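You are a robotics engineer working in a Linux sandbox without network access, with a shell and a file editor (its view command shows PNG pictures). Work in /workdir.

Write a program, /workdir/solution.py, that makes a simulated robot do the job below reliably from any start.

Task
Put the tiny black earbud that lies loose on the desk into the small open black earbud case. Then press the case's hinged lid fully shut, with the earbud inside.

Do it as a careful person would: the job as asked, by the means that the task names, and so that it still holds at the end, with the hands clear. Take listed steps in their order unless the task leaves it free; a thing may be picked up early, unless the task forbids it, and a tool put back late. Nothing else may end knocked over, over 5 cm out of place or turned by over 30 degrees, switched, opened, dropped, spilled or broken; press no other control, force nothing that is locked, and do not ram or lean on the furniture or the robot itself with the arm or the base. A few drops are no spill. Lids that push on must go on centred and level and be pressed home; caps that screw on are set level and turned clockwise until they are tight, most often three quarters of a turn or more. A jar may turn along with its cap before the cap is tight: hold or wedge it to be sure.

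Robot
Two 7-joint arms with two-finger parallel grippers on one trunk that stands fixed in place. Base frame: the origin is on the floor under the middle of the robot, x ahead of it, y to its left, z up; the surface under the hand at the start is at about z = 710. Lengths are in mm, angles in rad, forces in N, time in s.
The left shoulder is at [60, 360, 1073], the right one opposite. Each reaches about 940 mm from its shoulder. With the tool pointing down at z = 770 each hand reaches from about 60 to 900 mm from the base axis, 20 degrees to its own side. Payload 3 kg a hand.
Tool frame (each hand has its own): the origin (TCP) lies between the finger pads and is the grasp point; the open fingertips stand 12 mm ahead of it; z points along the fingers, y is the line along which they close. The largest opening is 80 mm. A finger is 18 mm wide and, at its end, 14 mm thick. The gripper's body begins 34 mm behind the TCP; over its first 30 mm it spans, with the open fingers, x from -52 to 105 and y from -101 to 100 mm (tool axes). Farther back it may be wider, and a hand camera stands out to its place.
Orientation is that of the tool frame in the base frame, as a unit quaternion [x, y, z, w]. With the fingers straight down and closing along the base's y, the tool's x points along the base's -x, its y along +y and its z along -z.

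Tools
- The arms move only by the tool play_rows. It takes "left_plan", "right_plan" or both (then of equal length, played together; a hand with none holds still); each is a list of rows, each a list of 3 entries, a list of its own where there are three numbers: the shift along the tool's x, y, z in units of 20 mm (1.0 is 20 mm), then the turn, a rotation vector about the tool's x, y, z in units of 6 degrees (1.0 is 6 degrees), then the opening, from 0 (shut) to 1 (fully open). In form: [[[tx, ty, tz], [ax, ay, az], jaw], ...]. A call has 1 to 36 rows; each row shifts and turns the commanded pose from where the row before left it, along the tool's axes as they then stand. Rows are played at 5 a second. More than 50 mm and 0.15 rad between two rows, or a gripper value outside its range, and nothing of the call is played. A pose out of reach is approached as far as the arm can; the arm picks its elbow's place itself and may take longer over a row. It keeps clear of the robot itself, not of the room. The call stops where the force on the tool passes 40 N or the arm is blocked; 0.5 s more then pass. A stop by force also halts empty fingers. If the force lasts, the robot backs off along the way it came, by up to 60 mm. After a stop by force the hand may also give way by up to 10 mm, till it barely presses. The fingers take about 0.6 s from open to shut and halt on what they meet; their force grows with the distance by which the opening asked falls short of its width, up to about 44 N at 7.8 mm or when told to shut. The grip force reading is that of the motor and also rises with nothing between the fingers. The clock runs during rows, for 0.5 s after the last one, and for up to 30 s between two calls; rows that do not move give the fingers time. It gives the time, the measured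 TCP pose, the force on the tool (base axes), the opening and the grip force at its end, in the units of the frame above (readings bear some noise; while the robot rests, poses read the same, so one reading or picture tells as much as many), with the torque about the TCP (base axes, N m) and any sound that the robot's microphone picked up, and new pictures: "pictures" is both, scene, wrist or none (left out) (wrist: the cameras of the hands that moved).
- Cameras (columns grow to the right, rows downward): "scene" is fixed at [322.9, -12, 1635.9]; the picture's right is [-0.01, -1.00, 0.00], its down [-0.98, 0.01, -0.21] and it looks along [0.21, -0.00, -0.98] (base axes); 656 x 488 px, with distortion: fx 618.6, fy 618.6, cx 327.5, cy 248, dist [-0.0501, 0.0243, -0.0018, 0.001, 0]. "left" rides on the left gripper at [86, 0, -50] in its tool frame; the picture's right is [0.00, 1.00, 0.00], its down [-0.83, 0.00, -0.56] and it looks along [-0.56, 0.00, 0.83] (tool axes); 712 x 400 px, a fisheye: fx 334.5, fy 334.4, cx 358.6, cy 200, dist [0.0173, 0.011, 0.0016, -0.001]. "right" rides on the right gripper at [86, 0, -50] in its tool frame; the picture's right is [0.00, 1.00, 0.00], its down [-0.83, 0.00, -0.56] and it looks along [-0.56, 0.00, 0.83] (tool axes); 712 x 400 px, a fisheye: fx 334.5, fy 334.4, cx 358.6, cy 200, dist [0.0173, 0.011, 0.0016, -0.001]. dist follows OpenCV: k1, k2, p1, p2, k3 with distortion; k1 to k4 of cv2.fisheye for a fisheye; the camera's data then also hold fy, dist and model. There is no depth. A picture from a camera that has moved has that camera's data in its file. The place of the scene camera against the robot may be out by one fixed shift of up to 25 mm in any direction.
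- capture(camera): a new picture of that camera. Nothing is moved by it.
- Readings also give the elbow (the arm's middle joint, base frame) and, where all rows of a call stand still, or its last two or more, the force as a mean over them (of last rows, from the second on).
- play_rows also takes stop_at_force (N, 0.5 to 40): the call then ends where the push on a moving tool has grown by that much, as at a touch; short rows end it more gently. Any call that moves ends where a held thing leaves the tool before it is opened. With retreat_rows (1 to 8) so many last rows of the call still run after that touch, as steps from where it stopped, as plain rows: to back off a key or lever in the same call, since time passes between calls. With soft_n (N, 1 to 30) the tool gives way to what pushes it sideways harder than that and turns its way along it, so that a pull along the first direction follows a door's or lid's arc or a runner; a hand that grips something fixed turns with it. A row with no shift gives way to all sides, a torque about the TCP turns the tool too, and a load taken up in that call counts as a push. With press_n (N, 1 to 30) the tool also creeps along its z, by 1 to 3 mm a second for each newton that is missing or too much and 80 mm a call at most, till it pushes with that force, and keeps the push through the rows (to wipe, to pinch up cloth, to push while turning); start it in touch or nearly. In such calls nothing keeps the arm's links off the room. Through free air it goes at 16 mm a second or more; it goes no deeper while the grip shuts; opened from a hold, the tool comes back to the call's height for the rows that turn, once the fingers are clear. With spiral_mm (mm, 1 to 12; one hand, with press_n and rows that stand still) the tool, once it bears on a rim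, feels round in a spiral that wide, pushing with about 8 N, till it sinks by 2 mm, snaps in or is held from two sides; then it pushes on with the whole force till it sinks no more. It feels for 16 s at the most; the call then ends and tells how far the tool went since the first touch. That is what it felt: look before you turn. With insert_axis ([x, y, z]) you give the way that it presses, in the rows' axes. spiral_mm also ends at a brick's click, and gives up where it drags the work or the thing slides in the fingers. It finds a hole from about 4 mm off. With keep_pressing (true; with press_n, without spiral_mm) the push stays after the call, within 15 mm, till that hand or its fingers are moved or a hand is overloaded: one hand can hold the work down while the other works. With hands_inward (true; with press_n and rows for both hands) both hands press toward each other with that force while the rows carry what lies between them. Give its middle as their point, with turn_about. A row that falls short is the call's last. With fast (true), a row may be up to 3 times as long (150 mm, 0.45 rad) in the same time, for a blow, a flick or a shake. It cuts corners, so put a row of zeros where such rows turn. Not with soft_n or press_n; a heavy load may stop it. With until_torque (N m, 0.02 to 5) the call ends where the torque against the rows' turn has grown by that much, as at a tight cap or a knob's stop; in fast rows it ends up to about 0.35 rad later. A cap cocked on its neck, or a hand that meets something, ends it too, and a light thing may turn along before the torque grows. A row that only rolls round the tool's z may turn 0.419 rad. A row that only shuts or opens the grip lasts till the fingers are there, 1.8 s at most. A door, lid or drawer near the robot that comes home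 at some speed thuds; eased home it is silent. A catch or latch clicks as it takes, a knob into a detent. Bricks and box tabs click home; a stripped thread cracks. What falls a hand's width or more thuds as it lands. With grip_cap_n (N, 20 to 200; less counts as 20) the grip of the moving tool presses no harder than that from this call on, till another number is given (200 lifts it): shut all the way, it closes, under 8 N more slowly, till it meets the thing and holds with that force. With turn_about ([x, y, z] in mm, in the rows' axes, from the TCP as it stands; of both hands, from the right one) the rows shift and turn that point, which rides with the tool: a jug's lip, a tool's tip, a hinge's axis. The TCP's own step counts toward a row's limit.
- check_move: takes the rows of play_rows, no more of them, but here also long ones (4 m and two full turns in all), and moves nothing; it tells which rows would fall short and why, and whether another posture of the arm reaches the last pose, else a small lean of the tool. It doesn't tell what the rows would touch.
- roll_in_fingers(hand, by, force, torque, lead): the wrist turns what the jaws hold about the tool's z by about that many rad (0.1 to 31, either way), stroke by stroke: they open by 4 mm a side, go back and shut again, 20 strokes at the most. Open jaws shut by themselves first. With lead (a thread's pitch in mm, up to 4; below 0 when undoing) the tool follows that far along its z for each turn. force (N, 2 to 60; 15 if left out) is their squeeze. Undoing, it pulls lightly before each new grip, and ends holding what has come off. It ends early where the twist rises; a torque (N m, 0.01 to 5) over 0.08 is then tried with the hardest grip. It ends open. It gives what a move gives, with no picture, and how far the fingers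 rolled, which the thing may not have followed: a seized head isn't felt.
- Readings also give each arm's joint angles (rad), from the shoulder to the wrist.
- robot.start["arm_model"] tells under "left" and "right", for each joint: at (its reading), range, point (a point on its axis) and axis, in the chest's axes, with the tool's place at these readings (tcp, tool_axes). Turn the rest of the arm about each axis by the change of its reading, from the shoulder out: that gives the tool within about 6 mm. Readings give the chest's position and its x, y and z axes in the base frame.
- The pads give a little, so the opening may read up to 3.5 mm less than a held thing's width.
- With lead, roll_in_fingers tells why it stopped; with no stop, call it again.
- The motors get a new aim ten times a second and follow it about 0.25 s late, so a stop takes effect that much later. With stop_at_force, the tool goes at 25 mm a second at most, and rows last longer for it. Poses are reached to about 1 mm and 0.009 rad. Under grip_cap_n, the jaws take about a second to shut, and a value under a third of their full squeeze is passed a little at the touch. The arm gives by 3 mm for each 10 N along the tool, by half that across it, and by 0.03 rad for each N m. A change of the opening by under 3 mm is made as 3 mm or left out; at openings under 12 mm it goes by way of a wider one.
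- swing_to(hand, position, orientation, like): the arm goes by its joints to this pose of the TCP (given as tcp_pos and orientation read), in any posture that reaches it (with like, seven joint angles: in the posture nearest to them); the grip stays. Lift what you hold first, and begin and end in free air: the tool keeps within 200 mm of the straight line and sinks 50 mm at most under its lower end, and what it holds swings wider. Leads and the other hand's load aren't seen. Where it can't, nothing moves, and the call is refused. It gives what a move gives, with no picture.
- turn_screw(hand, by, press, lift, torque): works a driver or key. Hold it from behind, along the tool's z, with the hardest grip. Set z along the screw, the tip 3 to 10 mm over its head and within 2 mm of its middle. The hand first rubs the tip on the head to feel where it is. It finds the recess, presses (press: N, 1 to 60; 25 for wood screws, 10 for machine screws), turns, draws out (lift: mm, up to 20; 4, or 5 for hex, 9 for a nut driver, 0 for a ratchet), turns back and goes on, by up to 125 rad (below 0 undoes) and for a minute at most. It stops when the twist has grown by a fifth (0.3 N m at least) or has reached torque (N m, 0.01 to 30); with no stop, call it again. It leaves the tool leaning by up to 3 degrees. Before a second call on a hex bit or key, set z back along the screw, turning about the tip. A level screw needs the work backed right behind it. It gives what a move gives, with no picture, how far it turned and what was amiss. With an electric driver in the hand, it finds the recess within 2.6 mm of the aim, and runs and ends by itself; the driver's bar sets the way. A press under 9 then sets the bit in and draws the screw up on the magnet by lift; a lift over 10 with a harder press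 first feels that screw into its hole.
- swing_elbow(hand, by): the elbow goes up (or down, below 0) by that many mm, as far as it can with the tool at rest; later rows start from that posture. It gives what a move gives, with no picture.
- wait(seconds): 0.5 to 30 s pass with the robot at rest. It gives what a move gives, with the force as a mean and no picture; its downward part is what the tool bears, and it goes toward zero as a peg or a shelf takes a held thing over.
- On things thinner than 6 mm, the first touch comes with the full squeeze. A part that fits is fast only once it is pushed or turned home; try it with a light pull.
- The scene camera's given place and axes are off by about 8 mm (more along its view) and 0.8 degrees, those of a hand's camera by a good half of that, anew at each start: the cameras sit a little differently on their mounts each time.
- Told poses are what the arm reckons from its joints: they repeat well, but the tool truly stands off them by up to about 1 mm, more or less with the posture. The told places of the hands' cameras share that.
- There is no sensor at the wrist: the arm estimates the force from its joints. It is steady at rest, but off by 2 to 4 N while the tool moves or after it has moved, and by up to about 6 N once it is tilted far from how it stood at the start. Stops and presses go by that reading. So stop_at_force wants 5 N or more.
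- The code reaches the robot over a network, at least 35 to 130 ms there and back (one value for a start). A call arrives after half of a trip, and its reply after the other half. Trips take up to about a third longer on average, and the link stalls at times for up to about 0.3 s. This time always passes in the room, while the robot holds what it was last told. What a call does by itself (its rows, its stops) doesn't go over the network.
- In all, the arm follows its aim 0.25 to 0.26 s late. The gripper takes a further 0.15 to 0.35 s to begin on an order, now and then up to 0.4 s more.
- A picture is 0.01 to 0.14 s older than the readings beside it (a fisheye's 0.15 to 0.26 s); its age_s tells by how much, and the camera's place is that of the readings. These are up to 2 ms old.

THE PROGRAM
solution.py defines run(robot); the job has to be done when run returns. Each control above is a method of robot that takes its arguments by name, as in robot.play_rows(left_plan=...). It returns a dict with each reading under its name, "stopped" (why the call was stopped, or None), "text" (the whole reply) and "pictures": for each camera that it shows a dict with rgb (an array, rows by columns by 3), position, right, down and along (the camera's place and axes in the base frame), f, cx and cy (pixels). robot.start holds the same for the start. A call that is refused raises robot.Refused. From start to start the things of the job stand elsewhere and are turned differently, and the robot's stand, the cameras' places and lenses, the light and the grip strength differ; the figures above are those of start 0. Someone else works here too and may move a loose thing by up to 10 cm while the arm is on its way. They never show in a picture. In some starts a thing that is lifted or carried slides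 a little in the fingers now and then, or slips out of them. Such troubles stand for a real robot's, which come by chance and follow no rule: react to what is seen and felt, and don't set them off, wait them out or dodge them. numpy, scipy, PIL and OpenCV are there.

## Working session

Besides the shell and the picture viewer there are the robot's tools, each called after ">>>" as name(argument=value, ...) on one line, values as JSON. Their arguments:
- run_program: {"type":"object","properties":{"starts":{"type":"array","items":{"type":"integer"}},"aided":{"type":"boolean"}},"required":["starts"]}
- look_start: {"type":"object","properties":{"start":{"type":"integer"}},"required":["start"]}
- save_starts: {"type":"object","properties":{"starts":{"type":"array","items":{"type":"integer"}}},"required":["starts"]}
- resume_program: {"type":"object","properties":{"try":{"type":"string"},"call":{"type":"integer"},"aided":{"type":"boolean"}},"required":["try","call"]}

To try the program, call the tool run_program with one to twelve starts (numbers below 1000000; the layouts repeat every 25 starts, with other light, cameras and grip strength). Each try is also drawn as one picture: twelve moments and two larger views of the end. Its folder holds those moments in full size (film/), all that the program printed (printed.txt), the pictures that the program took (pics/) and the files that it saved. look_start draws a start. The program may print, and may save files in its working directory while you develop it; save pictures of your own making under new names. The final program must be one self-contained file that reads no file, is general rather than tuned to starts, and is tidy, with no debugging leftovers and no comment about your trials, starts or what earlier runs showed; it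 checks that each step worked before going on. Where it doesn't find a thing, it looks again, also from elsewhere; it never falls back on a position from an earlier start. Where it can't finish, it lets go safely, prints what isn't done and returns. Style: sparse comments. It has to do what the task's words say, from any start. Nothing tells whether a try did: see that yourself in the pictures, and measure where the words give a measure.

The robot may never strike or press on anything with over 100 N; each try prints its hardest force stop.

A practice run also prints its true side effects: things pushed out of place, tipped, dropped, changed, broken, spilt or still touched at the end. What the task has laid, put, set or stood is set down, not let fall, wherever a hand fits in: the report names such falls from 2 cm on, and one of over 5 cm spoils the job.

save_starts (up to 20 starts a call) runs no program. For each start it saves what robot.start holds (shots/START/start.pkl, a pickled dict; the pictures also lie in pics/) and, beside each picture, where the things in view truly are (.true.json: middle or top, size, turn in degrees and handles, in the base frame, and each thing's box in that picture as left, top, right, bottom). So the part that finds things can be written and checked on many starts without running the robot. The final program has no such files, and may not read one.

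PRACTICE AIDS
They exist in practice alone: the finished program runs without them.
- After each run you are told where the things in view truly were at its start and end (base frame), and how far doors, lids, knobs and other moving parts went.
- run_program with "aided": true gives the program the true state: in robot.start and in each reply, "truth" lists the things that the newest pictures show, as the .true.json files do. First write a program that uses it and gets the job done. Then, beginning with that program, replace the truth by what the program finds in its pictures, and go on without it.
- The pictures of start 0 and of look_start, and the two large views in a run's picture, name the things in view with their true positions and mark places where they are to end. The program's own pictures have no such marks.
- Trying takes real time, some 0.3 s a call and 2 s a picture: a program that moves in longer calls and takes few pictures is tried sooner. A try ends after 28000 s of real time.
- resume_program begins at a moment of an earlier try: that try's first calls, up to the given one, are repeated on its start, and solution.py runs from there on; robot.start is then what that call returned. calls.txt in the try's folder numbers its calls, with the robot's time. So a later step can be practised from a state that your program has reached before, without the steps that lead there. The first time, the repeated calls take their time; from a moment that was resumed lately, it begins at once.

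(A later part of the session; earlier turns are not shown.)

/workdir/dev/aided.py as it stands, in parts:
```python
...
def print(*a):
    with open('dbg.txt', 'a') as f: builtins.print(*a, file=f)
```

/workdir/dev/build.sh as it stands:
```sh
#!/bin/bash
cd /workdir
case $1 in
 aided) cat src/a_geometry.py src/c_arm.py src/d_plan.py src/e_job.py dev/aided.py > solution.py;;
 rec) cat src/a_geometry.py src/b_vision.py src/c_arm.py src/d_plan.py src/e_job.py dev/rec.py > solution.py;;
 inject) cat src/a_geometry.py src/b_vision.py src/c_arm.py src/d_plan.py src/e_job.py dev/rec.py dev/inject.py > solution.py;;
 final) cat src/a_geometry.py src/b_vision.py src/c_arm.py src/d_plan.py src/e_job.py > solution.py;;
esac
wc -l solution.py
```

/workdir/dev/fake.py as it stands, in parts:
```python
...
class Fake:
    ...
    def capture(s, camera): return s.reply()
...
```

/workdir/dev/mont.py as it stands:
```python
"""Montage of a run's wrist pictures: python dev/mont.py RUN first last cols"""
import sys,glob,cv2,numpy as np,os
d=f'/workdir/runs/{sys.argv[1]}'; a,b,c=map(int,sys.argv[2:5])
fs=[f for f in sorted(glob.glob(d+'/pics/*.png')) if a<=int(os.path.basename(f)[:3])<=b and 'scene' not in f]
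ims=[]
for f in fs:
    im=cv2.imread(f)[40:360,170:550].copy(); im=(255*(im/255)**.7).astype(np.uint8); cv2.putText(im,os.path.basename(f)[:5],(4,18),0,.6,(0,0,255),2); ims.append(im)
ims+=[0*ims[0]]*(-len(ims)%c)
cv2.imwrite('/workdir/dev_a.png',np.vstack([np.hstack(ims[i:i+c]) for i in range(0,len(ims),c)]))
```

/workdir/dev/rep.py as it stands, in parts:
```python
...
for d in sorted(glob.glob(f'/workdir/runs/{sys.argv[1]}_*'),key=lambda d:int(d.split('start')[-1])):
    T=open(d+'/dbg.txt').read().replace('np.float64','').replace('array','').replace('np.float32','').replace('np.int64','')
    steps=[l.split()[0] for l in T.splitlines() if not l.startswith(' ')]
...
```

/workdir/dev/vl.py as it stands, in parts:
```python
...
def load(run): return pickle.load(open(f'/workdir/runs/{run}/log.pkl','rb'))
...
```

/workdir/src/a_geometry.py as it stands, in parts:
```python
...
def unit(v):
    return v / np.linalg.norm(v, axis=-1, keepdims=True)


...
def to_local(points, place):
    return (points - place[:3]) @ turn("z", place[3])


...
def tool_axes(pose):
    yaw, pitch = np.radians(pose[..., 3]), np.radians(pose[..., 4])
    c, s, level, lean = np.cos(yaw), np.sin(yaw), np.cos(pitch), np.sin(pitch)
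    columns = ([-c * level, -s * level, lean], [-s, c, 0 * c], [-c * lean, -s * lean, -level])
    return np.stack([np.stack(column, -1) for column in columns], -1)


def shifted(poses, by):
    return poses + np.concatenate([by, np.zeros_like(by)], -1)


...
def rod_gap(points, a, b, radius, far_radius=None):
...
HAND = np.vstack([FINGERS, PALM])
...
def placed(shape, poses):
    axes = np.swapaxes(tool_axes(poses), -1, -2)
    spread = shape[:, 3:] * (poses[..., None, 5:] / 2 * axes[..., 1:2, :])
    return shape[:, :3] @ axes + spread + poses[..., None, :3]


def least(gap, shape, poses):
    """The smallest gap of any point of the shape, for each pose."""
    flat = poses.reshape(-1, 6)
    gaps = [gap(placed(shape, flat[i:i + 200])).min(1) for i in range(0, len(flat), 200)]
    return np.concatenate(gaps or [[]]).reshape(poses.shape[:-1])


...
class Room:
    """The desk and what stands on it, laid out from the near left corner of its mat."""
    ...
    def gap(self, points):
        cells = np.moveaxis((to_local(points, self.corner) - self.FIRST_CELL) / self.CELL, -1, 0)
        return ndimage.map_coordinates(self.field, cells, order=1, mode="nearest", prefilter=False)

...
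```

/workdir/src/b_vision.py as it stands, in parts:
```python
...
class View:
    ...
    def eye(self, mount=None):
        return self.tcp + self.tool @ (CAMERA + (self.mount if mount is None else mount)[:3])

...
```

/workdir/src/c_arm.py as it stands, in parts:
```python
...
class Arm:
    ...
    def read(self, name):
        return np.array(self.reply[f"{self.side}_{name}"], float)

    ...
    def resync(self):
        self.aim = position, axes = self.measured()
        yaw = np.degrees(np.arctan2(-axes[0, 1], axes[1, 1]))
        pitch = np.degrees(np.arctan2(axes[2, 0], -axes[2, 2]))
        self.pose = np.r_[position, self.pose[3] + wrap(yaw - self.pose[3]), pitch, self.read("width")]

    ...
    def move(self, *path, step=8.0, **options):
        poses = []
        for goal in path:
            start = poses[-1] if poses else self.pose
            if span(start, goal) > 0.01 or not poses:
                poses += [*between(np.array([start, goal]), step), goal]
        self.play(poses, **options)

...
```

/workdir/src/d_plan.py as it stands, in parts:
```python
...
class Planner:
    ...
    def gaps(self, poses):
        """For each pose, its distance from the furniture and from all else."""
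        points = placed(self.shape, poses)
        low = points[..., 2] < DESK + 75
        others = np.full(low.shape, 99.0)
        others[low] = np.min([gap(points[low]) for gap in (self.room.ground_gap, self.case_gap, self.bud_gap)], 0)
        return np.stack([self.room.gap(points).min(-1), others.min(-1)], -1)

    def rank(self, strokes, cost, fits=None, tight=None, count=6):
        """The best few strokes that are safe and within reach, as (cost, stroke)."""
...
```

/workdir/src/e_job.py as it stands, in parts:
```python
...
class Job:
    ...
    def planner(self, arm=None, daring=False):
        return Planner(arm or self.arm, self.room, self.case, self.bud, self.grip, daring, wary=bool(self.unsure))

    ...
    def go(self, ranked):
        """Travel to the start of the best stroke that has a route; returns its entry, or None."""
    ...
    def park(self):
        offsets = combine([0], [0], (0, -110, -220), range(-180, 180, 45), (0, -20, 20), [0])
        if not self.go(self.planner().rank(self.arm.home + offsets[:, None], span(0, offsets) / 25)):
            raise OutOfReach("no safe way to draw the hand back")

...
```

```bash
cd /workdir; python dev/mont.py 031_start216 6 200 7; python - <<'E'
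import cv2
im=cv2.imread('/workdir/dev_a.png'); cv2.imwrite('/workdir/dev_a.png',cv2.resize(im,None,fx=.7,fy=.7,interpolation=cv2.INTER_AREA))
E
cat dev/rec.py
```

```text
# ---- dev: recording
import pickle, time
LOG = []
def dbg(*a):
    with open('dbg.txt', 'a') as f: print(*a, file=f)
np.set_printoptions(suppress=True, precision=2, linewidth=200)
def spy(name):
    f = globals()[name]
    def g(*a, **k):
        r = f(*a, **k); dbg('    ', name, len(LOG) - 1, r); return r
    globals()[name] = g
for n in ('find_case', 'find_bud', 'slip', 'filled', 'askew', 'calibrate'): spy(n)
class Tap:
    def __init__(s, robot): s.r, s.start, s.Refused, s.n, s.last = robot, robot.start, robot.Refused, 0, None
    def __getattr__(s, name):
        def call(**k):
            s.n += 1; r = s.last = getattr(s.r, name)(**k)
            if r.get('stopped'): dbg('    STOP', s.n, r['stopped'], '|', r['text'][:400].replace('\n', ' / '))
            for l in r['text'].splitlines():
                if l.startswith('heard'): dbg('    ', l)
            return r
        return call
_look, _next, _go, _feel = Job.look, Job.next_step, Job.go, Job.feel
def look(self):
    v = _look(self); r = self.robot.last; T = {t['name']: t for t in r.get('truth') or []}
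    LOG.append(dict(tag=self.step, cam=self.arm.side, pic=r['pictures'][self.arm.side], read={k: v for k, v in self.arm.reply.items() if k not in ('pictures', 'arm_model', 'truth')},
                    known={k: T.get(k) for k in ('earbud', 'earbud case', 'earbud case lid')}, corner=self.room and self.room.corner, laden=self.grip is not None, mount=self.arm.mount.copy(),
                    case=None if self.case is None else self.case.copy(), bud=None if self.bud is None else self.bud.copy()))
    if 'earbud case' in T and 'earbud case lid' in T: dbg('     truth', T['earbud case']['centre'], T['earbud case']['yaw'], T['earbud case lid']['now'], T.get('earbud', {}).get('centre'), T.get('earbud', {}).get('yaw'))
    return v
def next_step(self):
    s = _next(self); self.step = s and s.__name__; dbg(self.step, 'call', self.robot.n, 'cpu %.0f' % time.process_time(), self.room and self.room.corner if self.step == 'calibrate' else ''); return s
def go(self, ranked):
    e = _go(self, ranked); dbg('   go', self.arm.side, e and ('%.0f' % e[0], e[1][-1].round(0))); return e
def feel(self, pose):
    r = _feel(self, pose); dbg('     feel %.1f' % r); return r
Job.look, Job.next_step, Job.go, Job.feel = look, next_step, go, feel
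_play = Arm.play; MIC = {}; MOVES = []
def play(self, poses, hold=0, **o):
    p0 = self.pose.copy(); j0 = self.read('joint angles')
    try: return _play(self, poses, hold, **o)
    finally:
        MOVES.append(dict(n=self.robot.n, side=self.side, poses=np.array([p0, *poses]), j0=j0, j1=self.read('joint angles'), f=self.read('ft_force'), step=JOB[0].step, corner=JOB[0].room and JOB[0].room.corner))
        if WATCH and self.robot.start.get('truth') and JOB[0].room and least(JOB[0].room.gap, HAND, between(MOVES[-1]['poses'], 10)).min(initial=99) < 30:
            T = self.robot.r.capture(camera='scene').get('truth') or []
            now = {t['name']: t['now'] for t in T if t['name'].startswith('microphone') and 'now' in t}
            if any(abs(v - MIC.get(k, 0)) > 0.05 for k, v in now.items()): dbg('    MIC move', len(MOVES) - 1, now, MOVES[-1]['f'])
            MIC.update(now)
Arm.play = play; JOB = []; WATCH = True
_init = Job.__init__
def init(self, robot): JOB.append(self); self.step = None; _init(self, robot)
Job.__init__ = init
_run = run
def run(robot):
    try: _run(Tap(robot))
    finally: pickle.dump(LOG, open('log.pkl', 'wb')); pickle.dump(MOVES, open('moves.pkl', 'wb'))
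```

View /workdir/dev_a.png

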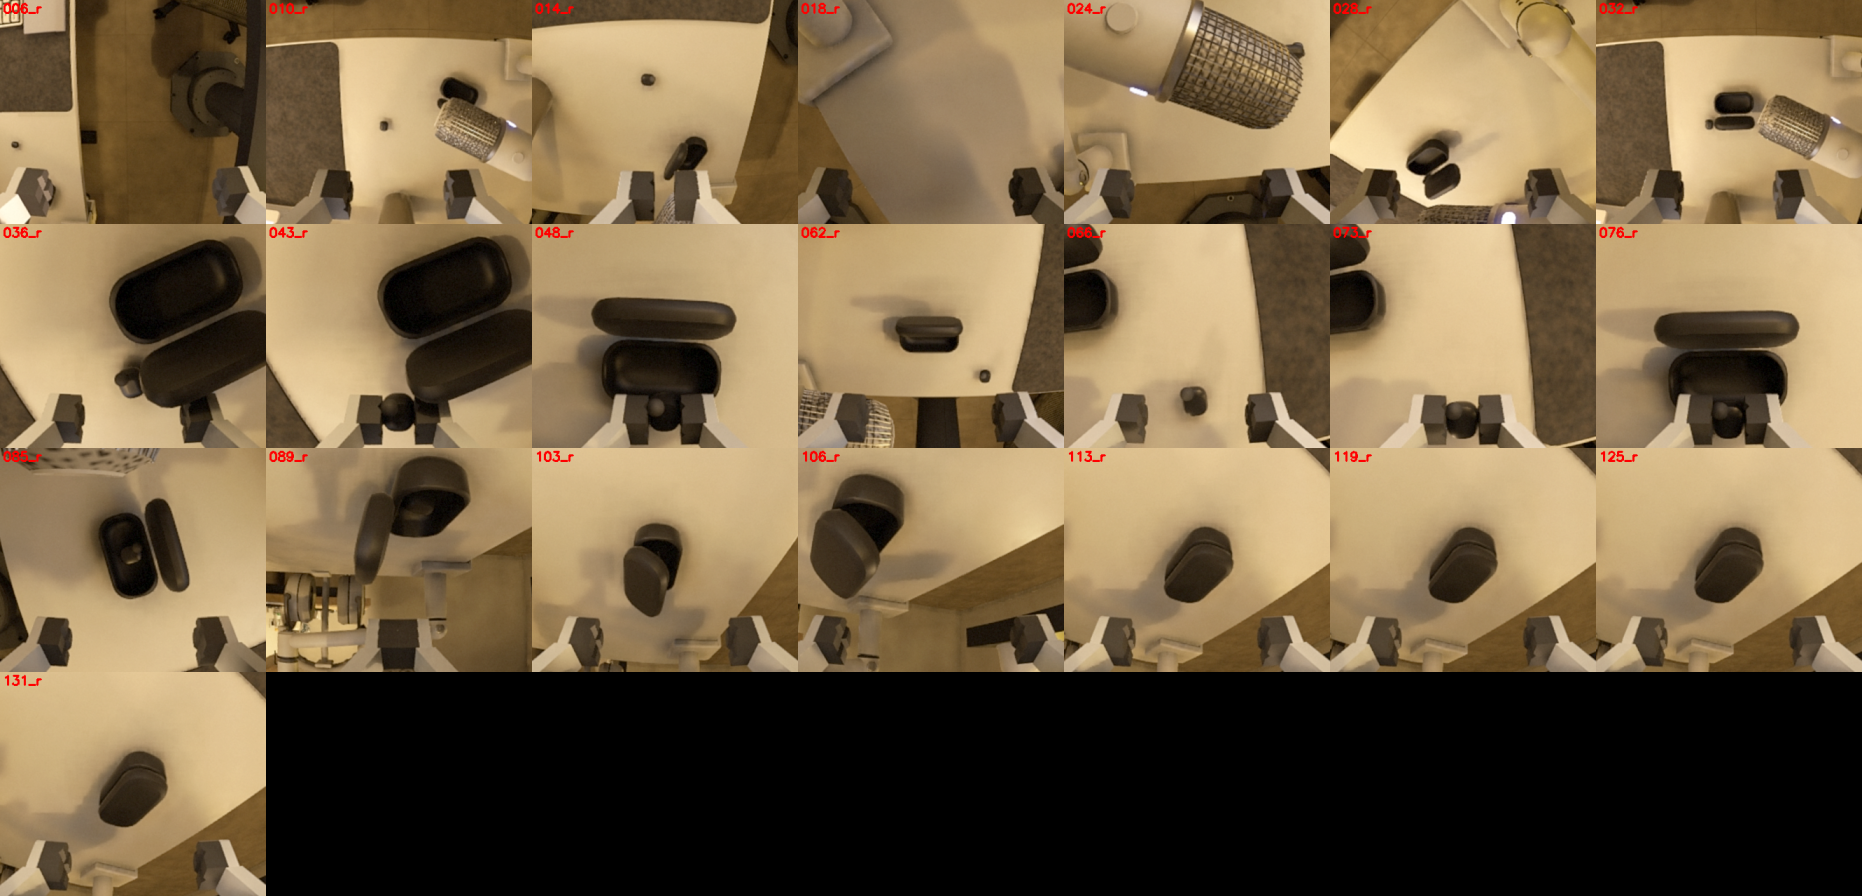

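```bash
cd /workdir; cp solution.py solution_final_v2.py; dev/build.sh rec
```

```text
1534 solution.py
```

>>> run_program(starts=[216,215], aided=true)

```text
start 216: the program ran to its end; ended at 200 s after 103 calls; force stops 0; side effects: none; picture: runs/032_start216/film.png
truly, at the start (base frame, mm): earbud middle [690.0, -16.0, 716.0], turned 174.0 degrees; earbud case middle [628.0, 112.0, 720.0], turned -113.0 degrees; earbud case lid middle [653.0, 101.0, 747.0], turned to 100.0 degrees (shut 0.0, open 100.0); microphone arm middle [685.0, 246.0, 813.0], turned to 0.0 degrees (shut -50.0, open 15.0); microphone mute button middle [671.0, 140.0, 893.0], slid to -0.0 (shut 0.0, open 2.0); microphone middle [664.0, 124.0, 860.0], turned to -0.0 degrees (shut -10.0, open 45.0); microphone forearm middle [756.0, 240.0, 884.0], turned to -0.0 degrees (shut -40.0, open 60.0); brown phone middle [907.0, -159.0, 828.0], turned 1.0 degrees; left ctrl key middle [656.0, -296.0, 729.0], slid to -0.0 (shut 0.0, open 3.0); tab key middle [713.0, -298.0, 732.0], slid to -0.0 (shut 0.0, open 3.0); caps key middle [694.0, -301.0, 731.0], slid to -0.0 (shut 0.0, open 3.0); tick key middle [732.0, -294.0, 733.0], slid to -0.0 (shut 0.0, open 3.0); left shift key middle [675.0, -306.0, 730.0], slid to -0.0 (shut 0.0, open 3.0); esc key middle [751.0, -294.0, 734.0], slid to -0.0 (shut 0.0, open 3.0); one key middle [732.0, -313.0, 733.0], slid to -0.0 (shut 0.0, open 3.0); sys key middle [656.0, -320.0, 729.0], slid to -0.0 (shut 0.0, open 3.0)
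truly, at the end (base frame, mm): earbud case middle [588.0, 105.0, 720.0], turned -114.0 degrees; earbud case lid middle [588.0, 105.0, 736.0], turned to -0.0 degrees (shut 0.0, open 100.0); aluminium wrist rest middle [593.0, -440.0, 722.0], turned -90.0 degrees; space key middle [656.0, -415.0, 729.0], slid to -0.0 (shut 0.0, open 3.0); right alt key middle [656.0, -484.0, 729.0], slid to -0.0 (shut 0.0, open 3.0); microphone arm middle [685.0, 246.0, 813.0], turned to 0.0 degrees (shut -50.0, open 15.0); fn key middle [656.0, -503.0, 729.0], slid to -0.0 (shut 0.0, open 3.0); right ctrl key middle [656.0, -522.0, 729.0], slid to -0.0 (shut 0.0, open 3.0)
truly, parts that move: earbud case lid turns from 0 (shut) to 100 (open) degrees: 100 at the start, -0 to 100 on the way, -0 at the end; microphone arm turns from -50 (shut) to 15 (open) degrees: 0 at the start, 0 to 0 on the way, 0 at the end; microphone mute button slides from 0 (shut) to 2 (open) mm: -0 at the start, -0 to -0 on the way, -0 at the end; microphone turns from -10 (shut) to 45 (open) degrees: -0 at the start, -0 to -0 on the way, -0 at the end; microphone forearm turns from -40 (shut) to 60 (open) degrees: -0 at the start, -0 to -0 on the way, -0 at the end; left ctrl key slides from 0 (shut) to 3 (open) mm: -0 at the start, -0 to -0 on the way, -0 at the end; tab key slides from 0 (shut) to 3 (open) mm: -0 at the start, -0 to -0 on the way, -0 at the end; caps key slides from 0 (shut) to 3 (open) mm: -0 at the start, -0 to -0 on the way, -0 at the end
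Done: the earbud is in the case and the lid is shut.

start 215: the program ran to its end; ended at 153 s after 88 calls; force stops 0; side effects: none; picture: runs/032_start215/film.png
truly, at the start (base frame, mm): earbud middle [460.0, -63.0, 716.0], turned -88.0 degrees; earbud case middle [365.0, -83.0, 720.0], turned -168.0 degrees; earbud case lid middle [371.0, -110.0, 747.0], turned to 100.0 degrees (shut 0.0, open 100.0); microphone forearm middle [556.0, 140.0, 884.0], turned to -0.0 degrees (shut -40.0, open 60.0); microphone mute button middle [471.0, 40.0, 893.0], slid to -0.0 (shut 0.0, open 2.0); microphone middle [464.0, 24.0, 860.0], turned to -0.0 degrees (shut -10.0, open 45.0); microphone arm middle [485.0, 146.0, 813.0], turned to 0.0 degrees (shut -50.0, open 15.0); two key middle [532.0, -432.0, 733.0], slid to -0.0 (shut 0.0, open 3.0); three key middle [532.0, -451.0, 733.0], slid to -0.0 (shut 0.0, open 3.0); w key middle [513.0, -441.0, 732.0], slid to -0.0 (shut 0.0, open 3.0); function two key middle [551.0, -432.0, 734.0], slid to -0.0 (shut 0.0, open 3.0); q key middle [513.0, -422.0, 732.0], slid to -0.0 (shut 0.0, open 3.0); one key middle [532.0, -413.0, 733.0], slid to -0.0 (shut 0.0, open 3.0); function three key middle [551.0, -451.0, 734.0], slid to -0.0 (shut 0.0, open 3.0); e key middle [513.0, -460.0, 732.0], slid to -0.0 (shut 0.0, open 3.0); function one key middle [551.0, -413.0, 734.0], slid to -0.0 (shut 0.0, open 3.0)
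truly, at the end (base frame, mm): earbud case middle [364.0, -91.0, 720.0], turned -177.0 degrees; earbud case lid middle [364.0, -91.0, 736.0], turned to -0.0 degrees (shut 0.0, open 100.0); left alt key middle [456.0, -443.0, 729.0], slid to -0.0 (shut 0.0, open 3.0); sys key middle [456.0, -420.0, 729.0], slid to -0.0 (shut 0.0, open 3.0); left ctrl key middle [456.0, -396.0, 729.0], slid to -0.0 (shut 0.0, open 3.0); z key middle [475.0, -436.0, 730.0], slid to -0.0 (shut 0.0, open 3.0); x key middle [475.0, -455.0, 730.0], slid to -0.0 (shut 0.0, open 3.0); c key middle [475.0, -474.0, 730.0], slid to -0.0 (shut 0.0, open 3.0); left shift key middle [475.0, -405.0, 730.0], slid to -0.0 (shut 0.0, open 3.0); v key middle [475.0, -493.0, 730.0], slid to -0.0 (shut 0.0, open 3.0); s key middle [494.0, -446.0, 731.0], slid to -0.0 (shut 0.0, open 3.0); a key middle [494.0, -427.0, 731.0], slid to -0.0 (shut 0.0, open 3.0); space key middle [456.0, -515.0, 729.0], slid to -0.0 (shut 0.0, open 3.0); d key middle [494.0, -465.0, 731.0], slid to -0.0 (shut 0.0, open 3.0); caps key middle [494.0, -401.0, 731.0], slid to -0.0 (shut 0.0, open 3.0); f key middle [494.0, -484.0, 731.0], slid to -0.0 (shut 0.0, open 3.0)
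truly, parts that move: earbud case lid turns from 0 (shut) to 100 (open) degrees: 100 at the start, -0 to 100 on the way, -0 at the end; microphone forearm turns from -40 (shut) to 60 (open) degrees: -0 at the start, -0 to -0 on the way, -0 at the end; microphone mute button slides from 0 (shut) to 2 (open) mm: -0 at the start, -0 to -0 on the way, -0 at the end; microphone turns from -10 (shut) to 45 (open) degrees: -0 at the start, -0 to -0 on the way, -0 at the end; microphone arm turns from -50 (shut) to 15 (open) degrees: 0 at the start, 0 to 0 on the way, 0 at the end; two key slides from 0 (shut) to 3 (open) mm: -0 at the start, -0 to -0 on the way, -0 at the end; three key slides from 0 (shut) to 3 (open) mm: -0 at the start, -0 to -0 on the way, -0 at the end; w key slides from 0 (shut) to 3 (open) mm: -0 at the start, -0 to -0 on the way, -0 at the end
Done: the earbud is in the case and the lid is shut.
```

```bash
cd /workdir; sed 's/np.float64//g;s/array//g' runs/032_start216/dbg.txt | cut -c1-150 | grep -v "find_bud\|askew" | head -70; echo; grep -E "feel|heard" runs/032_start215/dbg.txt; paste -s runs/031_start216/calls.txt | sed 's/ s play_rows/p/g;s/ s wait/w/g;s/ s capture/c/g' | cut -c1-900
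```

```text
find_desk call 0 cpu 1 
     truth [628.0, 112.0, 720.0] -113.0 100.0 [690.0, -16.0, 716.0] 174.0
calibrate call 5 cpu 2 [540. -95. 710.   0.]
   go right ('6', ([ 627.,   15., 1022.,    0.,   20.,   44.]))
     truth [628.0, 112.0, 720.0] -113.0 100.0 [690.0, -16.0, 716.0] 174.0
   go right ('5', ([670., -58., 926.,  90.,   0.,  10.]))
     truth [628.0, 112.0, 720.0] -113.0 100.0 [690.0, -16.0, 716.0] 174.0
     calibrate 2 (np.float32(0.90741867), ([543.47, -93.07, 710.  ,   0.01]))
     find_case 2 (np.float32(0.9372225), ([628.6 , 112.49, 710.  , 246.76,  95.58]))
fetch call 11 cpu 5 
   go right ('48', ([514., 109., 752., 237.,  42.,  80.]))
     truth [628.0, 112.0, 720.0] -113.0 100.0 [690.0, -16.0, 716.0] 174.0
     slip 3 (np.float32(0.8565299), np.float32(0.0), ([ 2.25, -0.75,  0.  ]))
survey call 17 cpu 27 
   go right ('28', ([556.,  88., 815., 222.,  27.,  60.]))
     truth [582.0, 110.0, 720.0] -123.0 100.0 [690.0, -16.0, 716.0] 174.0
     find_case 4 (np.float32(0.9095407), ([583.12, 110.79, 710.  , 236.69, 101.49]))
fetch call 20 cpu 28 
   go right ('11', ([ 390., -440., 1080.,    0.,    0.,   80.]))
   go left ('7', ([ 630.,   17., 1022.,    0.,   20.,   44.]))
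     truth [582.0, 110.0, 720.0] -123.0 100.0 [690.0, -16.0, 716.0] 174.0
   go left ('23', ([673.,   3., 942.,  90.,  15.,  10.]))
     truth [582.0, 110.0, 720.0] -123.0 100.0 [690.0, -16.0, 716.0] 174.0
     calibrate 6 (np.float32(0.8978405), ([543.49, -93.45, 710.  ,   0.01]))
   go left ('13', ([ 690.,  -16.,  725., -192.,  -12.,   46.]))
     truth [582.0, 110.0, 720.0] -123.0 100.0 [690.0, -16.0, 716.0] 174.0
     slip 7 (np.float32(0.94543827), np.float32(0.0), ([0., 0., 0.]))
     truth [582.0, 110.0, 720.0] -123.0 100.0 [689.0, -16.0, 746.0] 168.0
deliver call 38 cpu 33 
   go left ('59', ([581., 112., 740., -43., -12.,  14.]))
     truth [582.0, 110.0, 720.0] -123.0 100.0 [579.0, 114.0, 745.0] -43.0
     slip 9 (np.float32(0.82194996), np.float32(0.0), ([ 0. , -1.5,  0. ]))
survey call 46 cpu 38 
   go left ('28', ([558., 133., 814., -43.,  -8.,  60.]))
     truth [582.0, 110.0, 720.0] -123.0 100.0 [582.0, 110.0, 720.0] -43.0
     find_case 10 (np.float32(0.85264766), ([582.98, 110.03, 710.  , 236.44, 108.22]))
     filled 10 0.7141815
close call 49 cpu 41 
   go left ('29', ([564., 108., 788.,  16., -48.,   0.]))
     truth [582.0, 110.0, 720.0] -123.0 100.0 [582.0, 110.0, 720.0] -43.0
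     slip 11 (np.float32(0.7789628), np.float32(0.0), ([0., 0., 0.]))
     feel -0.5
survey call 60 cpu 43 
   go left ('28', ([549., 100., 814.,  16.,  -8.,  60.]))
     truth [589.0, 105.0, 720.0] -114.0 46.5 [593.0, 100.0, 720.0] -26.0
     find_case 12 (np.float32(0.75950587), ([590.88, 104.08, 710.  , 241.79,  40.36]))
close call 63 cpu 46 
   go left ('25', ([555.,  70., 780., -38., -30.,  80.]))
     truth [589.0, 105.0, 720.0] -114.0 46.5 [593.0, 100.0, 720.0] -26.0
     slip 13 (np.float32(0.7540117), np.float32(0.009904504), ([-0.75,  0.75,  0.  ]))
     heard: click
survey call 69 cpu 48 
   go left ('38', ([556., 132., 839., -38.,  -3.,  60.]))
     truth [588.0, 105.0, 720.0] -114.0 -0.0 None None
     find_case 14 (np.float32(0.7781676), ([589.21, 104.57, 710.  , 245.76,  -8.01]))
None call 72 cpu 51 
   go left ('6', ([ 390.,  440., 1080.,   -0.,    0.,   80.]))

     feel -0.4
     heard: click
1 3.2p	2 5.4p	3 8.4p	4 9.5w	5 9.6c	6 15.3p	7 16.4w	8 16.5c	9 20.6p	10 21.7w	11 21.8c	12 48.9p	13 50.0w	14 50.1c	15 51.4w	16 52.6p	17 56.6p	18 57.7w	19 57.8c	20 68.3p	21 69.4w	22 69.5c	23 75.7p	24 76.8w	25 76.9c	26 87.3p	27 88.4w	28 88.5c	29 89.6p	30 91.6p	31 96.3p	32 97.9p	33 99.0w	34 99.1c	35 108.7p	36 111.7p	37 112.8w	38 112.9c	39 114.0p	40 115.7p	41 116.8w	42 118.0p	43 120.0p	44 121.8p	45 123.6p	46 125.2p	47 129.8p	48 130.9w	49 131.0c	50 139.8p	51 140.9w	52 141.0c	53 142.1p	54 144.1p	55 148.7p	56 150.3p	57 151.4w	58 151.5c	59 154.3p	60 155.4w	61 155.5c	62 156.6p	63 158.3p	64 160.4p	65 162.0p	66 172.5p	67 173.6w	68 173.7c	69 184.5p	70 185.6w	71 185.7c	72 186.8p	73 188.9p	74 190.7p	75 192.1p	76 193.5p	77 194.9p	78 196.3p	79 203.9p	80 205.1p	81 207.0p	82 208.1w	83 208.2c	84 212.9p	85 214.0w	86 214.1c	87 215.2p	88 221.6p	89 223.2p	90 225.1p	91 226.2w	92 226.3c	93 257.4w	94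 258.4p	95 259.5
```

View /workdir/runs/031_start216/film.png

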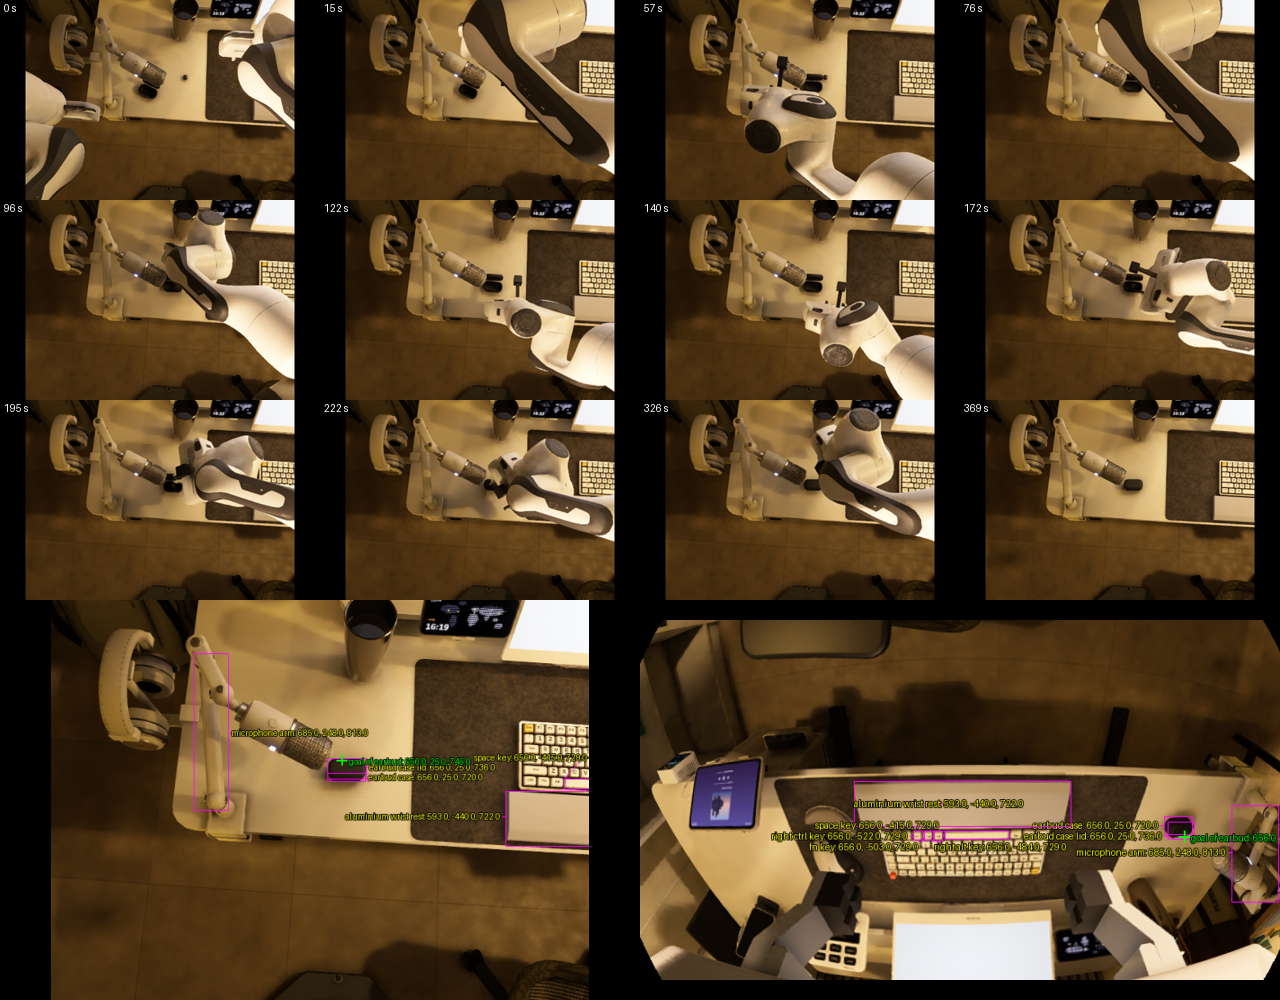

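```bash
cd /workdir/runs/031_start216; ls film; python - <<'E'
import cv2,glob,json,numpy as np
fs=sorted(glob.glob('film/*.png')); ims=[cv2.imread(f,0).astype(np.float32) for f in fs]; print(ims[0].shape)
h,w=ims[0].shape; sx=w/269; sy=h/200
def box(x0,y0,x1,y1): return np.s_[int(y0*sy):int(y1*sy),int((x0-25)*sx):int((x1-25)*sx)]
for name,b in (('boom',box(92,22,116,55)),('mic',box(114,52,142,76))):
    out=[]
    for f,im in zip(fs,ims):
        if im.shape!=ims[0].shape: continue
        W=np.eye(2,3,dtype=np.float32)
        try: cc,W=cv2.findTransformECC(ims[0][b],im[b],W,cv2.MOTION_TRANSLATION); out.append('%s:%.1f,%.1f(%.2f)'%(f[5:-4],W[0,2],W[1,2],cc))
        except Exception as e: out.append(f[5:-4]+':x')
    print(name,*out)
for f in sorted(glob.glob('pics/*_right.json'))[1:16]:
    j=json.load(open(f)); r,d,a=(np.array(j[k]) for k in('right','down','along'))
    x=-0.83*d-0.56*a; z=-0.56*d+0.83*a; tcp=np.array(j['position'])-86*x+50*z
    print(f[5:8],tcp.round(0),'yaw %.0f pitch %.0f'%(np.degrees(np.arctan2(-r[0],r[1])),np.degrees(np.arctan2(x[2],-z[2]))))
E
```

```text
00_0s.png
01_15s.png
02_57s.png
03_76s.png
04_96s.png
05_122s.png
06_140s.png
07_172s.png
08_195s.png
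09_222s.png
10_326s.png
11_369s.png
(400, 640)
boom 00_0s:0.0,-0.0(1.00) 01_15s:-0.1,-0.1(0.97) 02_57s:-0.1,0.1(0.97) 03_76s:-0.1,-0.0(0.97) 04_96s:0.1,0.3(0.94) 05_122s:-0.1,0.1(0.97) 06_140s:-0.1,0.1(0.97) 07_172s:-0.7,0.5(0.94) 08_195s:-0.7,0.5(0.93) 09_222s:-0.7,0.8(0.94) 10_326s:-0.6,0.4(0.94) 11_369s:-0.7,0.5(0.94)
mic 00_0s:-0.0,-0.0(1.00) 01_15s:0.1,0.1(0.90) 02_57s:-2.1,-0.7(0.77) 03_76s:0.1,0.3(0.87) 04_96s:-0.2,-0.3(0.90) 05_122s:-0.2,0.3(0.85) 06_140s:-0.2,0.3(0.84) 07_172s:-0.3,-1.3(0.72) 08_195s:-0.4,-1.3(0.77) 09_222s:-0.7,-1.3(0.69) 10_326s:-0.2,-1.9(0.84) 11_369s:-0.3,-1.4(0.84)
006 [ 420. -151. 1090.] yaw 90 pitch 20
010 [ 627.    9. 1023.] yaw 0 pitch 20
014 [670. -64. 926.] yaw 90 pitch -0
018 [574. 109. 753.] yaw -124 pitch 42
024 [591. 114. 888.] yaw 176 pitch 32
028 [577. 161. 877.] yaw -44 pitch -3
032 [ 630.   16. 1023.] yaw -0 pitch 20
036 [691. -17. 756.] yaw -24 pitch 18
043 [691. -19. 756.] yaw -24 pitch 18
048 [630.  23. 758.] yaw -178 pitch 36
062 [707.  23. 884.] yaw 180 pitch 2
066 [582. -49. 757.] yaw 174 pitch 36
073 [584. -49. 757.] yaw 174 pitch 36
076 [637.  25. 758.] yaw 179 pitch 36
085 [643. -13. 812.] yaw -106 pitch 32
```

```bash
cd /workdir; cat > dev/geo.py <<'E'
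import numpy as np,json,glob
exec(open('/workdir/src/a_geometry.py').read()); np.set_printoptions(suppress=True,precision=1,linewidth=200)
def pose_of(f,o=14):
    j=json.load(open(f)); r,d,a=(np.array(j[k]) for k in('right','down','along'))
    s,c=np.sin(np.radians(34)),np.cos(np.radians(34)); x=-c*d-s*a; z=-s*d+c*a; tcp=np.array(j['position'])-86*x+50*z
    return np.r_[tcp,np.degrees(np.arctan2(-r[0],r[1])),np.degrees(np.arctan2(x[2],-z[2])),o]
E
python - <<'E'
exec(open('dev/geo.py').read())
R=Room(np.array([542.5,-92.5,710,0.]))
for k in ('018','036','048','076','085','089'):
    p=pose_of(f'runs/031_start216/pics/{k}_right.json')
    for d in (0,10,20,30):
        q=shifted(p,tool_axes(p)[:,2]*d); P=placed(HAND,q); g=R.gap(P); i=g.argmin()
        print(k,d,q,'gap %.1f'%g[i],'tool',HAND[i,:3],'world',P[i])
        if k not in('048','076'): break
E
```

```text
018 0 [ 574.3  108.8  752.8 -123.9   41.8   14. ] gap 22.3 tool [ 21.   70.6 -50.8] world [622.8  54.3 804.6]
036 0 [691.1 -17.4 756.3 -23.8  17.9  14. ] gap 27.1 tool [106.   15.  -67.5] world [623.9  28.6 853.2]
048 0 [ 630.4   22.7  758.2 -178.    35.7   14. ] gap 10.3 tool [ 72.  -15.  -67.5] world [648.9  38.3 855. ]
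048 10 [ 636.2   22.9  750.1 -178.    35.7   14. ] gap 9.8 tool [ 72.  -15.  -67.5] world [654.8  38.5 846.9]
048 20 [ 642.1   23.1  742.  -178.    35.7   14. ] gap 10.1 tool [ 72. -15. -85.] world [650.4  38.4 853. ]
048 30 [ 647.9   23.3  733.8 -178.    35.7   14. ] gap 10.4 tool [ 72. -15. -85.] world [656.2  38.6 844.9]
076 0 [636.8  24.7 758.  179.   36.   14. ] gap 7.7 tool [ 21.  -54.9 -67.6] world [615.  80. 825.]
076 10 [642.7  24.6 749.9 179.   36.   14. ] gap 8.1 tool [ 21.  -54.9 -84.4] world [611.   80.1 830.5]
076 20 [648.6  24.5 741.8 179.   36.   14. ] gap 8.0 tool [ 21.  -54.9 -84.4] world [616.9  80.  822.4]
076 30 [654.5  24.4 733.7 179.   36.   14. ] gap 7.3 tool [  28.1  -35.2 -112. ] world [611.9  60.3 840.8]
085 0 [ 643.   -13.1  812.3 -105.9   31.9   14. ] gap 37.3 tool [ 89. -15. -50.] world [642.   38.3 901.8]
089 0 [666.   12.9 796.3  99.7 -42.3  14. ] gap 32.2 tool [-53.  17. -47.] world [648.   17.5 866.8]
```

```bash
cd /workdir; python - <<'E'
import cv2,numpy as np
a=[cv2.resize(cv2.imread(f'runs/031_start216/film/{n}.png')[60:290,150:450],None,fx=2,fy=2,interpolation=cv2.INTER_CUBIC) for n in('05_122s','07_172s','08_195s')]
cv2.imwrite('dev_a.png',(255*(np.hstack(a)/255)**.7).astype(np.uint8))
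E
```

```text
(no output)
```

View /workdir/dev_a.png

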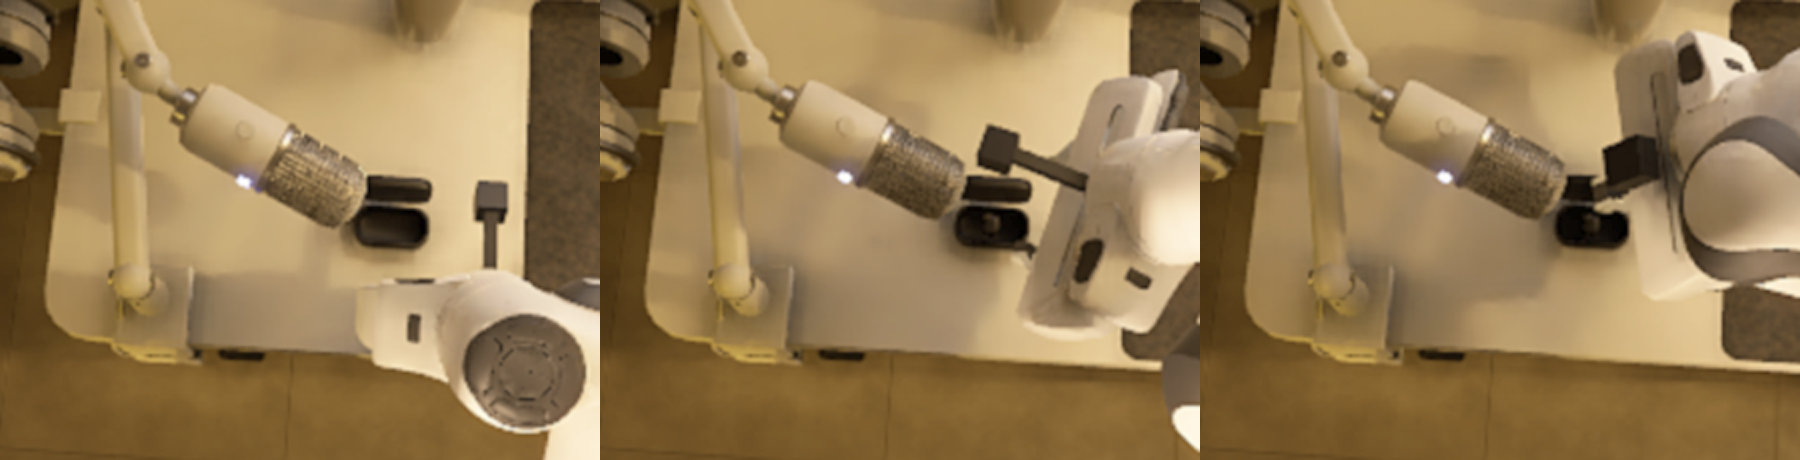

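```bash
cd /workdir; cat > solution.py <<'E'
def run(robot):
    r = robot.capture(camera="scene")
    for t in r.get("truth") or []:
        if "micro" in t["name"] or "earbud" in t["name"]:
            print(t["name"], t["centre"], t.get("now"), t.get("yaw"))
    print({k: v for k, v in robot.start.items() if k.startswith("right_") and "joint" not in k})
E
```

```text
(no output)
```

>>> resume_program(try="runs/031_start216", call=65, aided=true)

```text
start 216: the program ran to its end; ended at 162 s after 1 calls; force stops 0; side effects: earbud case was pushed out of place; picture: runs/033_start216/film.png
truly, at the start (base frame, mm): earbud middle [690.0, -16.0, 716.0], turned 174.0 degrees; earbud case middle [628.0, 112.0, 720.0], turned -113.0 degrees; earbud case lid middle [653.0, 101.0, 747.0], turned to 100.0 degrees (shut 0.0, open 100.0); microphone arm middle [685.0, 246.0, 813.0], turned to 0.0 degrees (shut -50.0, open 15.0); microphone mute button middle [671.0, 140.0, 893.0], slid to -0.0 (shut 0.0, open 2.0); microphone middle [664.0, 124.0, 860.0], turned to -0.0 degrees (shut -10.0, open 45.0); microphone forearm middle [756.0, 240.0, 884.0], turned to -0.0 degrees (shut -40.0, open 60.0); brown phone middle [907.0, -159.0, 828.0], turned 1.0 degrees; left ctrl key middle [656.0, -296.0, 729.0], slid to -0.0 (shut 0.0, open 3.0); tab key middle [713.0, -298.0, 732.0], slid to -0.0 (shut 0.0, open 3.0); caps key middle [694.0, -301.0, 731.0], slid to -0.0 (shut 0.0, open 3.0); tick key middle [732.0, -294.0, 733.0], slid to -0.0 (shut 0.0, open 3.0); left shift key middle [675.0, -306.0, 730.0], slid to -0.0 (shut 0.0, open 3.0); esc key middle [751.0, -294.0, 734.0], slid to -0.0 (shut 0.0, open 3.0); one key middle [732.0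, -313.0, 733.0], slid to -0.0 (shut 0.0, open 3.0); sys key middle [656.0, -320.0, 729.0], slid to -0.0 (shut 0.0, open 3.0)
truly, at the end (base frame, mm): earbud middle [652.0, 27.0, 720.0], turned -1.0 degrees; earbud case middle [650.0, 26.0, 720.0], turned -90.0 degrees; earbud case lid middle [678.0, 26.0, 747.0], turned to 99.9 degrees (shut 0.0, open 100.0); microphone middle [670.0, 125.0, 855.0], turned to -2.4 degrees (shut -10.0, open 45.0); microphone mute button middle [676.0, 141.0, 889.0], slid to -0.0 (shut 0.0, open 2.0); steel tumbler middle [861.0, 6.0, 796.0], turned -90.0 degrees; microphone arm middle [685.0, 248.0, 813.0], turned to 1.5 degrees (shut -50.0, open 15.0); microphone forearm middle [756.0, 244.0, 884.0], turned to 1.1 degrees (shut -40.0, open 60.0); left ctrl key middle [656.0, -296.0, 729.0], slid to -0.0 (shut 0.0, open 3.0); brown phone middle [907.0, -159.0, 828.0], turned 1.0 degrees; caps key middle [694.0, -301.0, 731.0], slid to -0.0 (shut 0.0, open 3.0); tab key middle [713.0, -298.0, 732.0], slid to -0.0 (shut 0.0, open 3.0); tick key middle [732.0, -294.0, 733.0], slid to -0.0 (shut 0.0, open 3.0); left shift key middle [675.0, -306.0, 730.0], slid to -0.0 (shut 0.0, open 3.0); esc key middle [751.0, -294.0, 734.0], slid to -0.0 (shut 0.0, open 3.0); sys key middle [656.0, -320.0, 729.0], slid to -0.0 (shut 0.0, open 3.0)
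truly, parts that move: earbud case lid turns from 0 (shut) to 100 (open) degrees: 100 at the start, 99.9 to 100 on the way, 99.9 at the end; microphone arm turns from -50 (shut) to 15 (open) degrees: 0 at the start, 0 to 1.5 on the way, 1.5 at the end; microphone mute button slides from 0 (shut) to 2 (open) mm: -0 at the start, -0 to -0 on the way, -0 at the end; microphone turns from -10 (shut) to 45 (open) degrees: -0 at the start, -2.4 to -0 on the way, -2.4 at the end; microphone forearm turns from -40 (shut) to 60 (open) degrees: -0 at the start, -0 to 1.1 on the way, 1.1 at the end; left ctrl key slides from 0 (shut) to 3 (open) mm: -0 at the start, -0 to -0 on the way, -0 at the end; tab key slides from 0 (shut) to 3 (open) mm: -0 at the start, -0 to -0 on the way, -0 at the end; caps key slides from 0 (shut) to 3 (open) mm: -0 at the start, -0 to -0 on the way, -0 at the end
earbud [652.0, 27.0, 720.0] None -1.0
earbud case [650.0, 26.0, 720.0] None -90.0
earbud case lid [678.0, 26.0, 747.0] 99.9 None
microphone [670.0, 125.0, 855.0] -2.4 None
microphone mute button [676.0, 141.0, 889.0] -0.0 None
microphone arm [685.0, 248.0, 813.0] 1.5 None
microphone forearm [756.0, 244.0, 884.0] 1.1 None
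{'right_tcp_pos': [639.2, 27.3, 757.4], 'right_orientation': [0.95, -0.008, 0.311, 0.0], 'right_ft_force': [0.6, -1.1, -1.0], 'right_ft_torque': [0.02, -0.14, 0.08], 'right_width': 19.6, 'right_grip_force': 0.0, 'right_elbow': [302.8, -198.0, 1218.9]}
```

```bash
cd /workdir; cat > dev/probe_hull.py <<'E'


# ---- dev: bring hand parts to a small model gap from the microphone and see whether it moves
import pickle
GAP, TRIALS = 2.0, 70
def run(robot):
    rng = np.random.default_rng(int(robot.start['left_tcp_pos'][0]))
    job = Job(robot)
    for arm in job.arms: arm.move(arm.home, step=35); arm.calibrated = True
    def truth(): return {t['name']: t for t in robot.capture(camera='scene')['truth']}
    T = truth(); off = np.round((np.array(T['microphone']['centre']) - [564, 124, 860]) / 50) * 50
    corner = np.array([442.5 + off[0], -92.5 + off[1], 710, 0])
    c, b = T['earbud case'], T['earbud']
    job.case, job.bud = np.array([*c['centre'][:2], 710, c['yaw'], 100.]), np.array([*b['centre'][:2], 710, b['yaw']], float)
    MIC0, AXIS0, state = Room.MIC.copy(), Room.MIC_AXIS.copy(), {}
    def update(T):
        new = dict(state, **{k: T[k]['now'] for k in ('microphone', 'microphone forearm', 'microphone arm') if k in T})
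        if new == state: return False
        state.update(new); P = np.array([MIC0, MIC0 + AXIS0]) + [442.5, -92.5, 710]
        for k, pivot, axis in (('microphone', (615, 217, 888), (-.92, .4, 0)), ('microphone forearm', (690, 259, 825), (0, 0, 1)), ('microphone arm', (475, 232, 800), (0, 0, 1))):
            P = Rotation.from_rotvec(unit(np.array(axis, float)) * state.get(k, 0), degrees=True).apply(P - pivot) + pivot
        Room.MIC, Room.MIC_AXIS = P[0] - [442.5, -92.5, 710], P[1] - P[0]; job.room = Room(corner); return True
    update(T)
    DENSE = HAND
    def mic_gap(p):
        p, m, a = to_local(p, corner), Room.MIC, Room.MIC_AXIS
        return np.minimum(rod_gap(p, m + 75 * a, m + 63 * a, 21, 28), rod_gap(p, m + 63 * a, m - 65 * a, 28))
    def grad(p): return unit(np.stack([mic_gap(p + e) - mic_gap(p - e) for e in np.eye(3)], -1))
    def contact(poses):
        P = placed(DENSE, poses); g = mic_gap(P); i = g.argmin(1); r = np.arange(len(poses)); return P[r, i], g[r, i], grad(P[r, i])
    done, out = np.zeros((0, 3)), []
    for trial in range(TRIALS):
        n = 2500; poses = np.c_[corner[:2] + rng.uniform([0, 40], [190, 230], (n, 2)), rng.uniform(730, 830, n), rng.uniform(-180, 180, n), rng.uniform(-48, 48, n), np.full(n, 40.)]
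        poses = poses[contact(poses)[1] > -6]
        for _ in range(4):
            p, g, nrm = contact(poses); poses = shifted(poses, nrm * (GAP - g)[:, None])
        p, g, nrm = contact(poses); pl = job.planner(); gaps = pl.gaps(poses)
        ok = (np.abs(g - GAP) < .3) & (gaps[:, 1] > 12) & (gaps[:, 0] > GAP - 2) & (poses[:, 2] < 860)
        poses, p, nrm = poses[ok], p[ok], nrm[ok]
        tool = np.einsum('nij,ni->nj', tool_axes(poses), p - GAP * nrm - poses[:, :3]); tn = np.einsum('nij,ni->nj', tool_axes(poses), -nrm)
        far = np.linalg.norm(tool[:, None] - done, axis=-1).min(1, initial=60)
        cost = (60 - far) * 3 + 200 * (tool[:, 2] < -200) + 200 * (tool[:, 2] > -30)
        strokes = np.stack([shifted(poses, nrm * 24), poses], 1)
        keep = least(job.room.gap, HAND, strokes[:, 0]) > 17; keep &= np.linalg.norm(tool, axis=1) > 0
        top = np.flatnonzero(keep)[np.argsort(cost[keep])[:150]]
        try:
            entry = job.go(pl.rank(strokes[top], cost[top], tight=0.01))
            if not entry: continue
            hover, goal = entry[1]; k = np.linalg.norm(poses[:, :3] - goal[:3], axis=1).argmin()
            pre = update(truth()) if trial % 1 == 99 else False
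            job.arm.move(goal, step=4, hold=2); f = job.arm.read('ft_force'); real = job.arm.read('tcp_pos')
            job.arm.move(hover, step=8)
        except Retry as e:
            print('retry', e); job.arm.resync(); continue
        moved = update(truth()); done = np.vstack([done, tool[k]]); at = np.r_[real, goal[3:]]
        out.append(dict(pose=at, mic=Room.MIC.copy(), axis=Room.MIC_AXIS.copy(), corner=corner, moved=moved, tool=tool[k], normal=tn[k]))
        if moved: print(trial, 'tool', tool[k].round(0), 'n', tn[k].round(1), 'excess %.1f' % contact(at[None])[1][0], 'f %.0f' % np.linalg.norm(f), list(state.values()))
        pickle.dump(out, open('hull.pkl', 'wb'))
        if np.linalg.norm(Room.MIC - MIC0) > 45: break
    print(len(out), 'trials'); job.park()
E
cat src/a_geometry.py src/b_vision.py src/c_arm.py src/d_plan.py src/e_job.py dev/probe_hull.py > solution.py; python -c "import ast;ast.parse(open('solution.py').read())"
```

```text
(no output)
```

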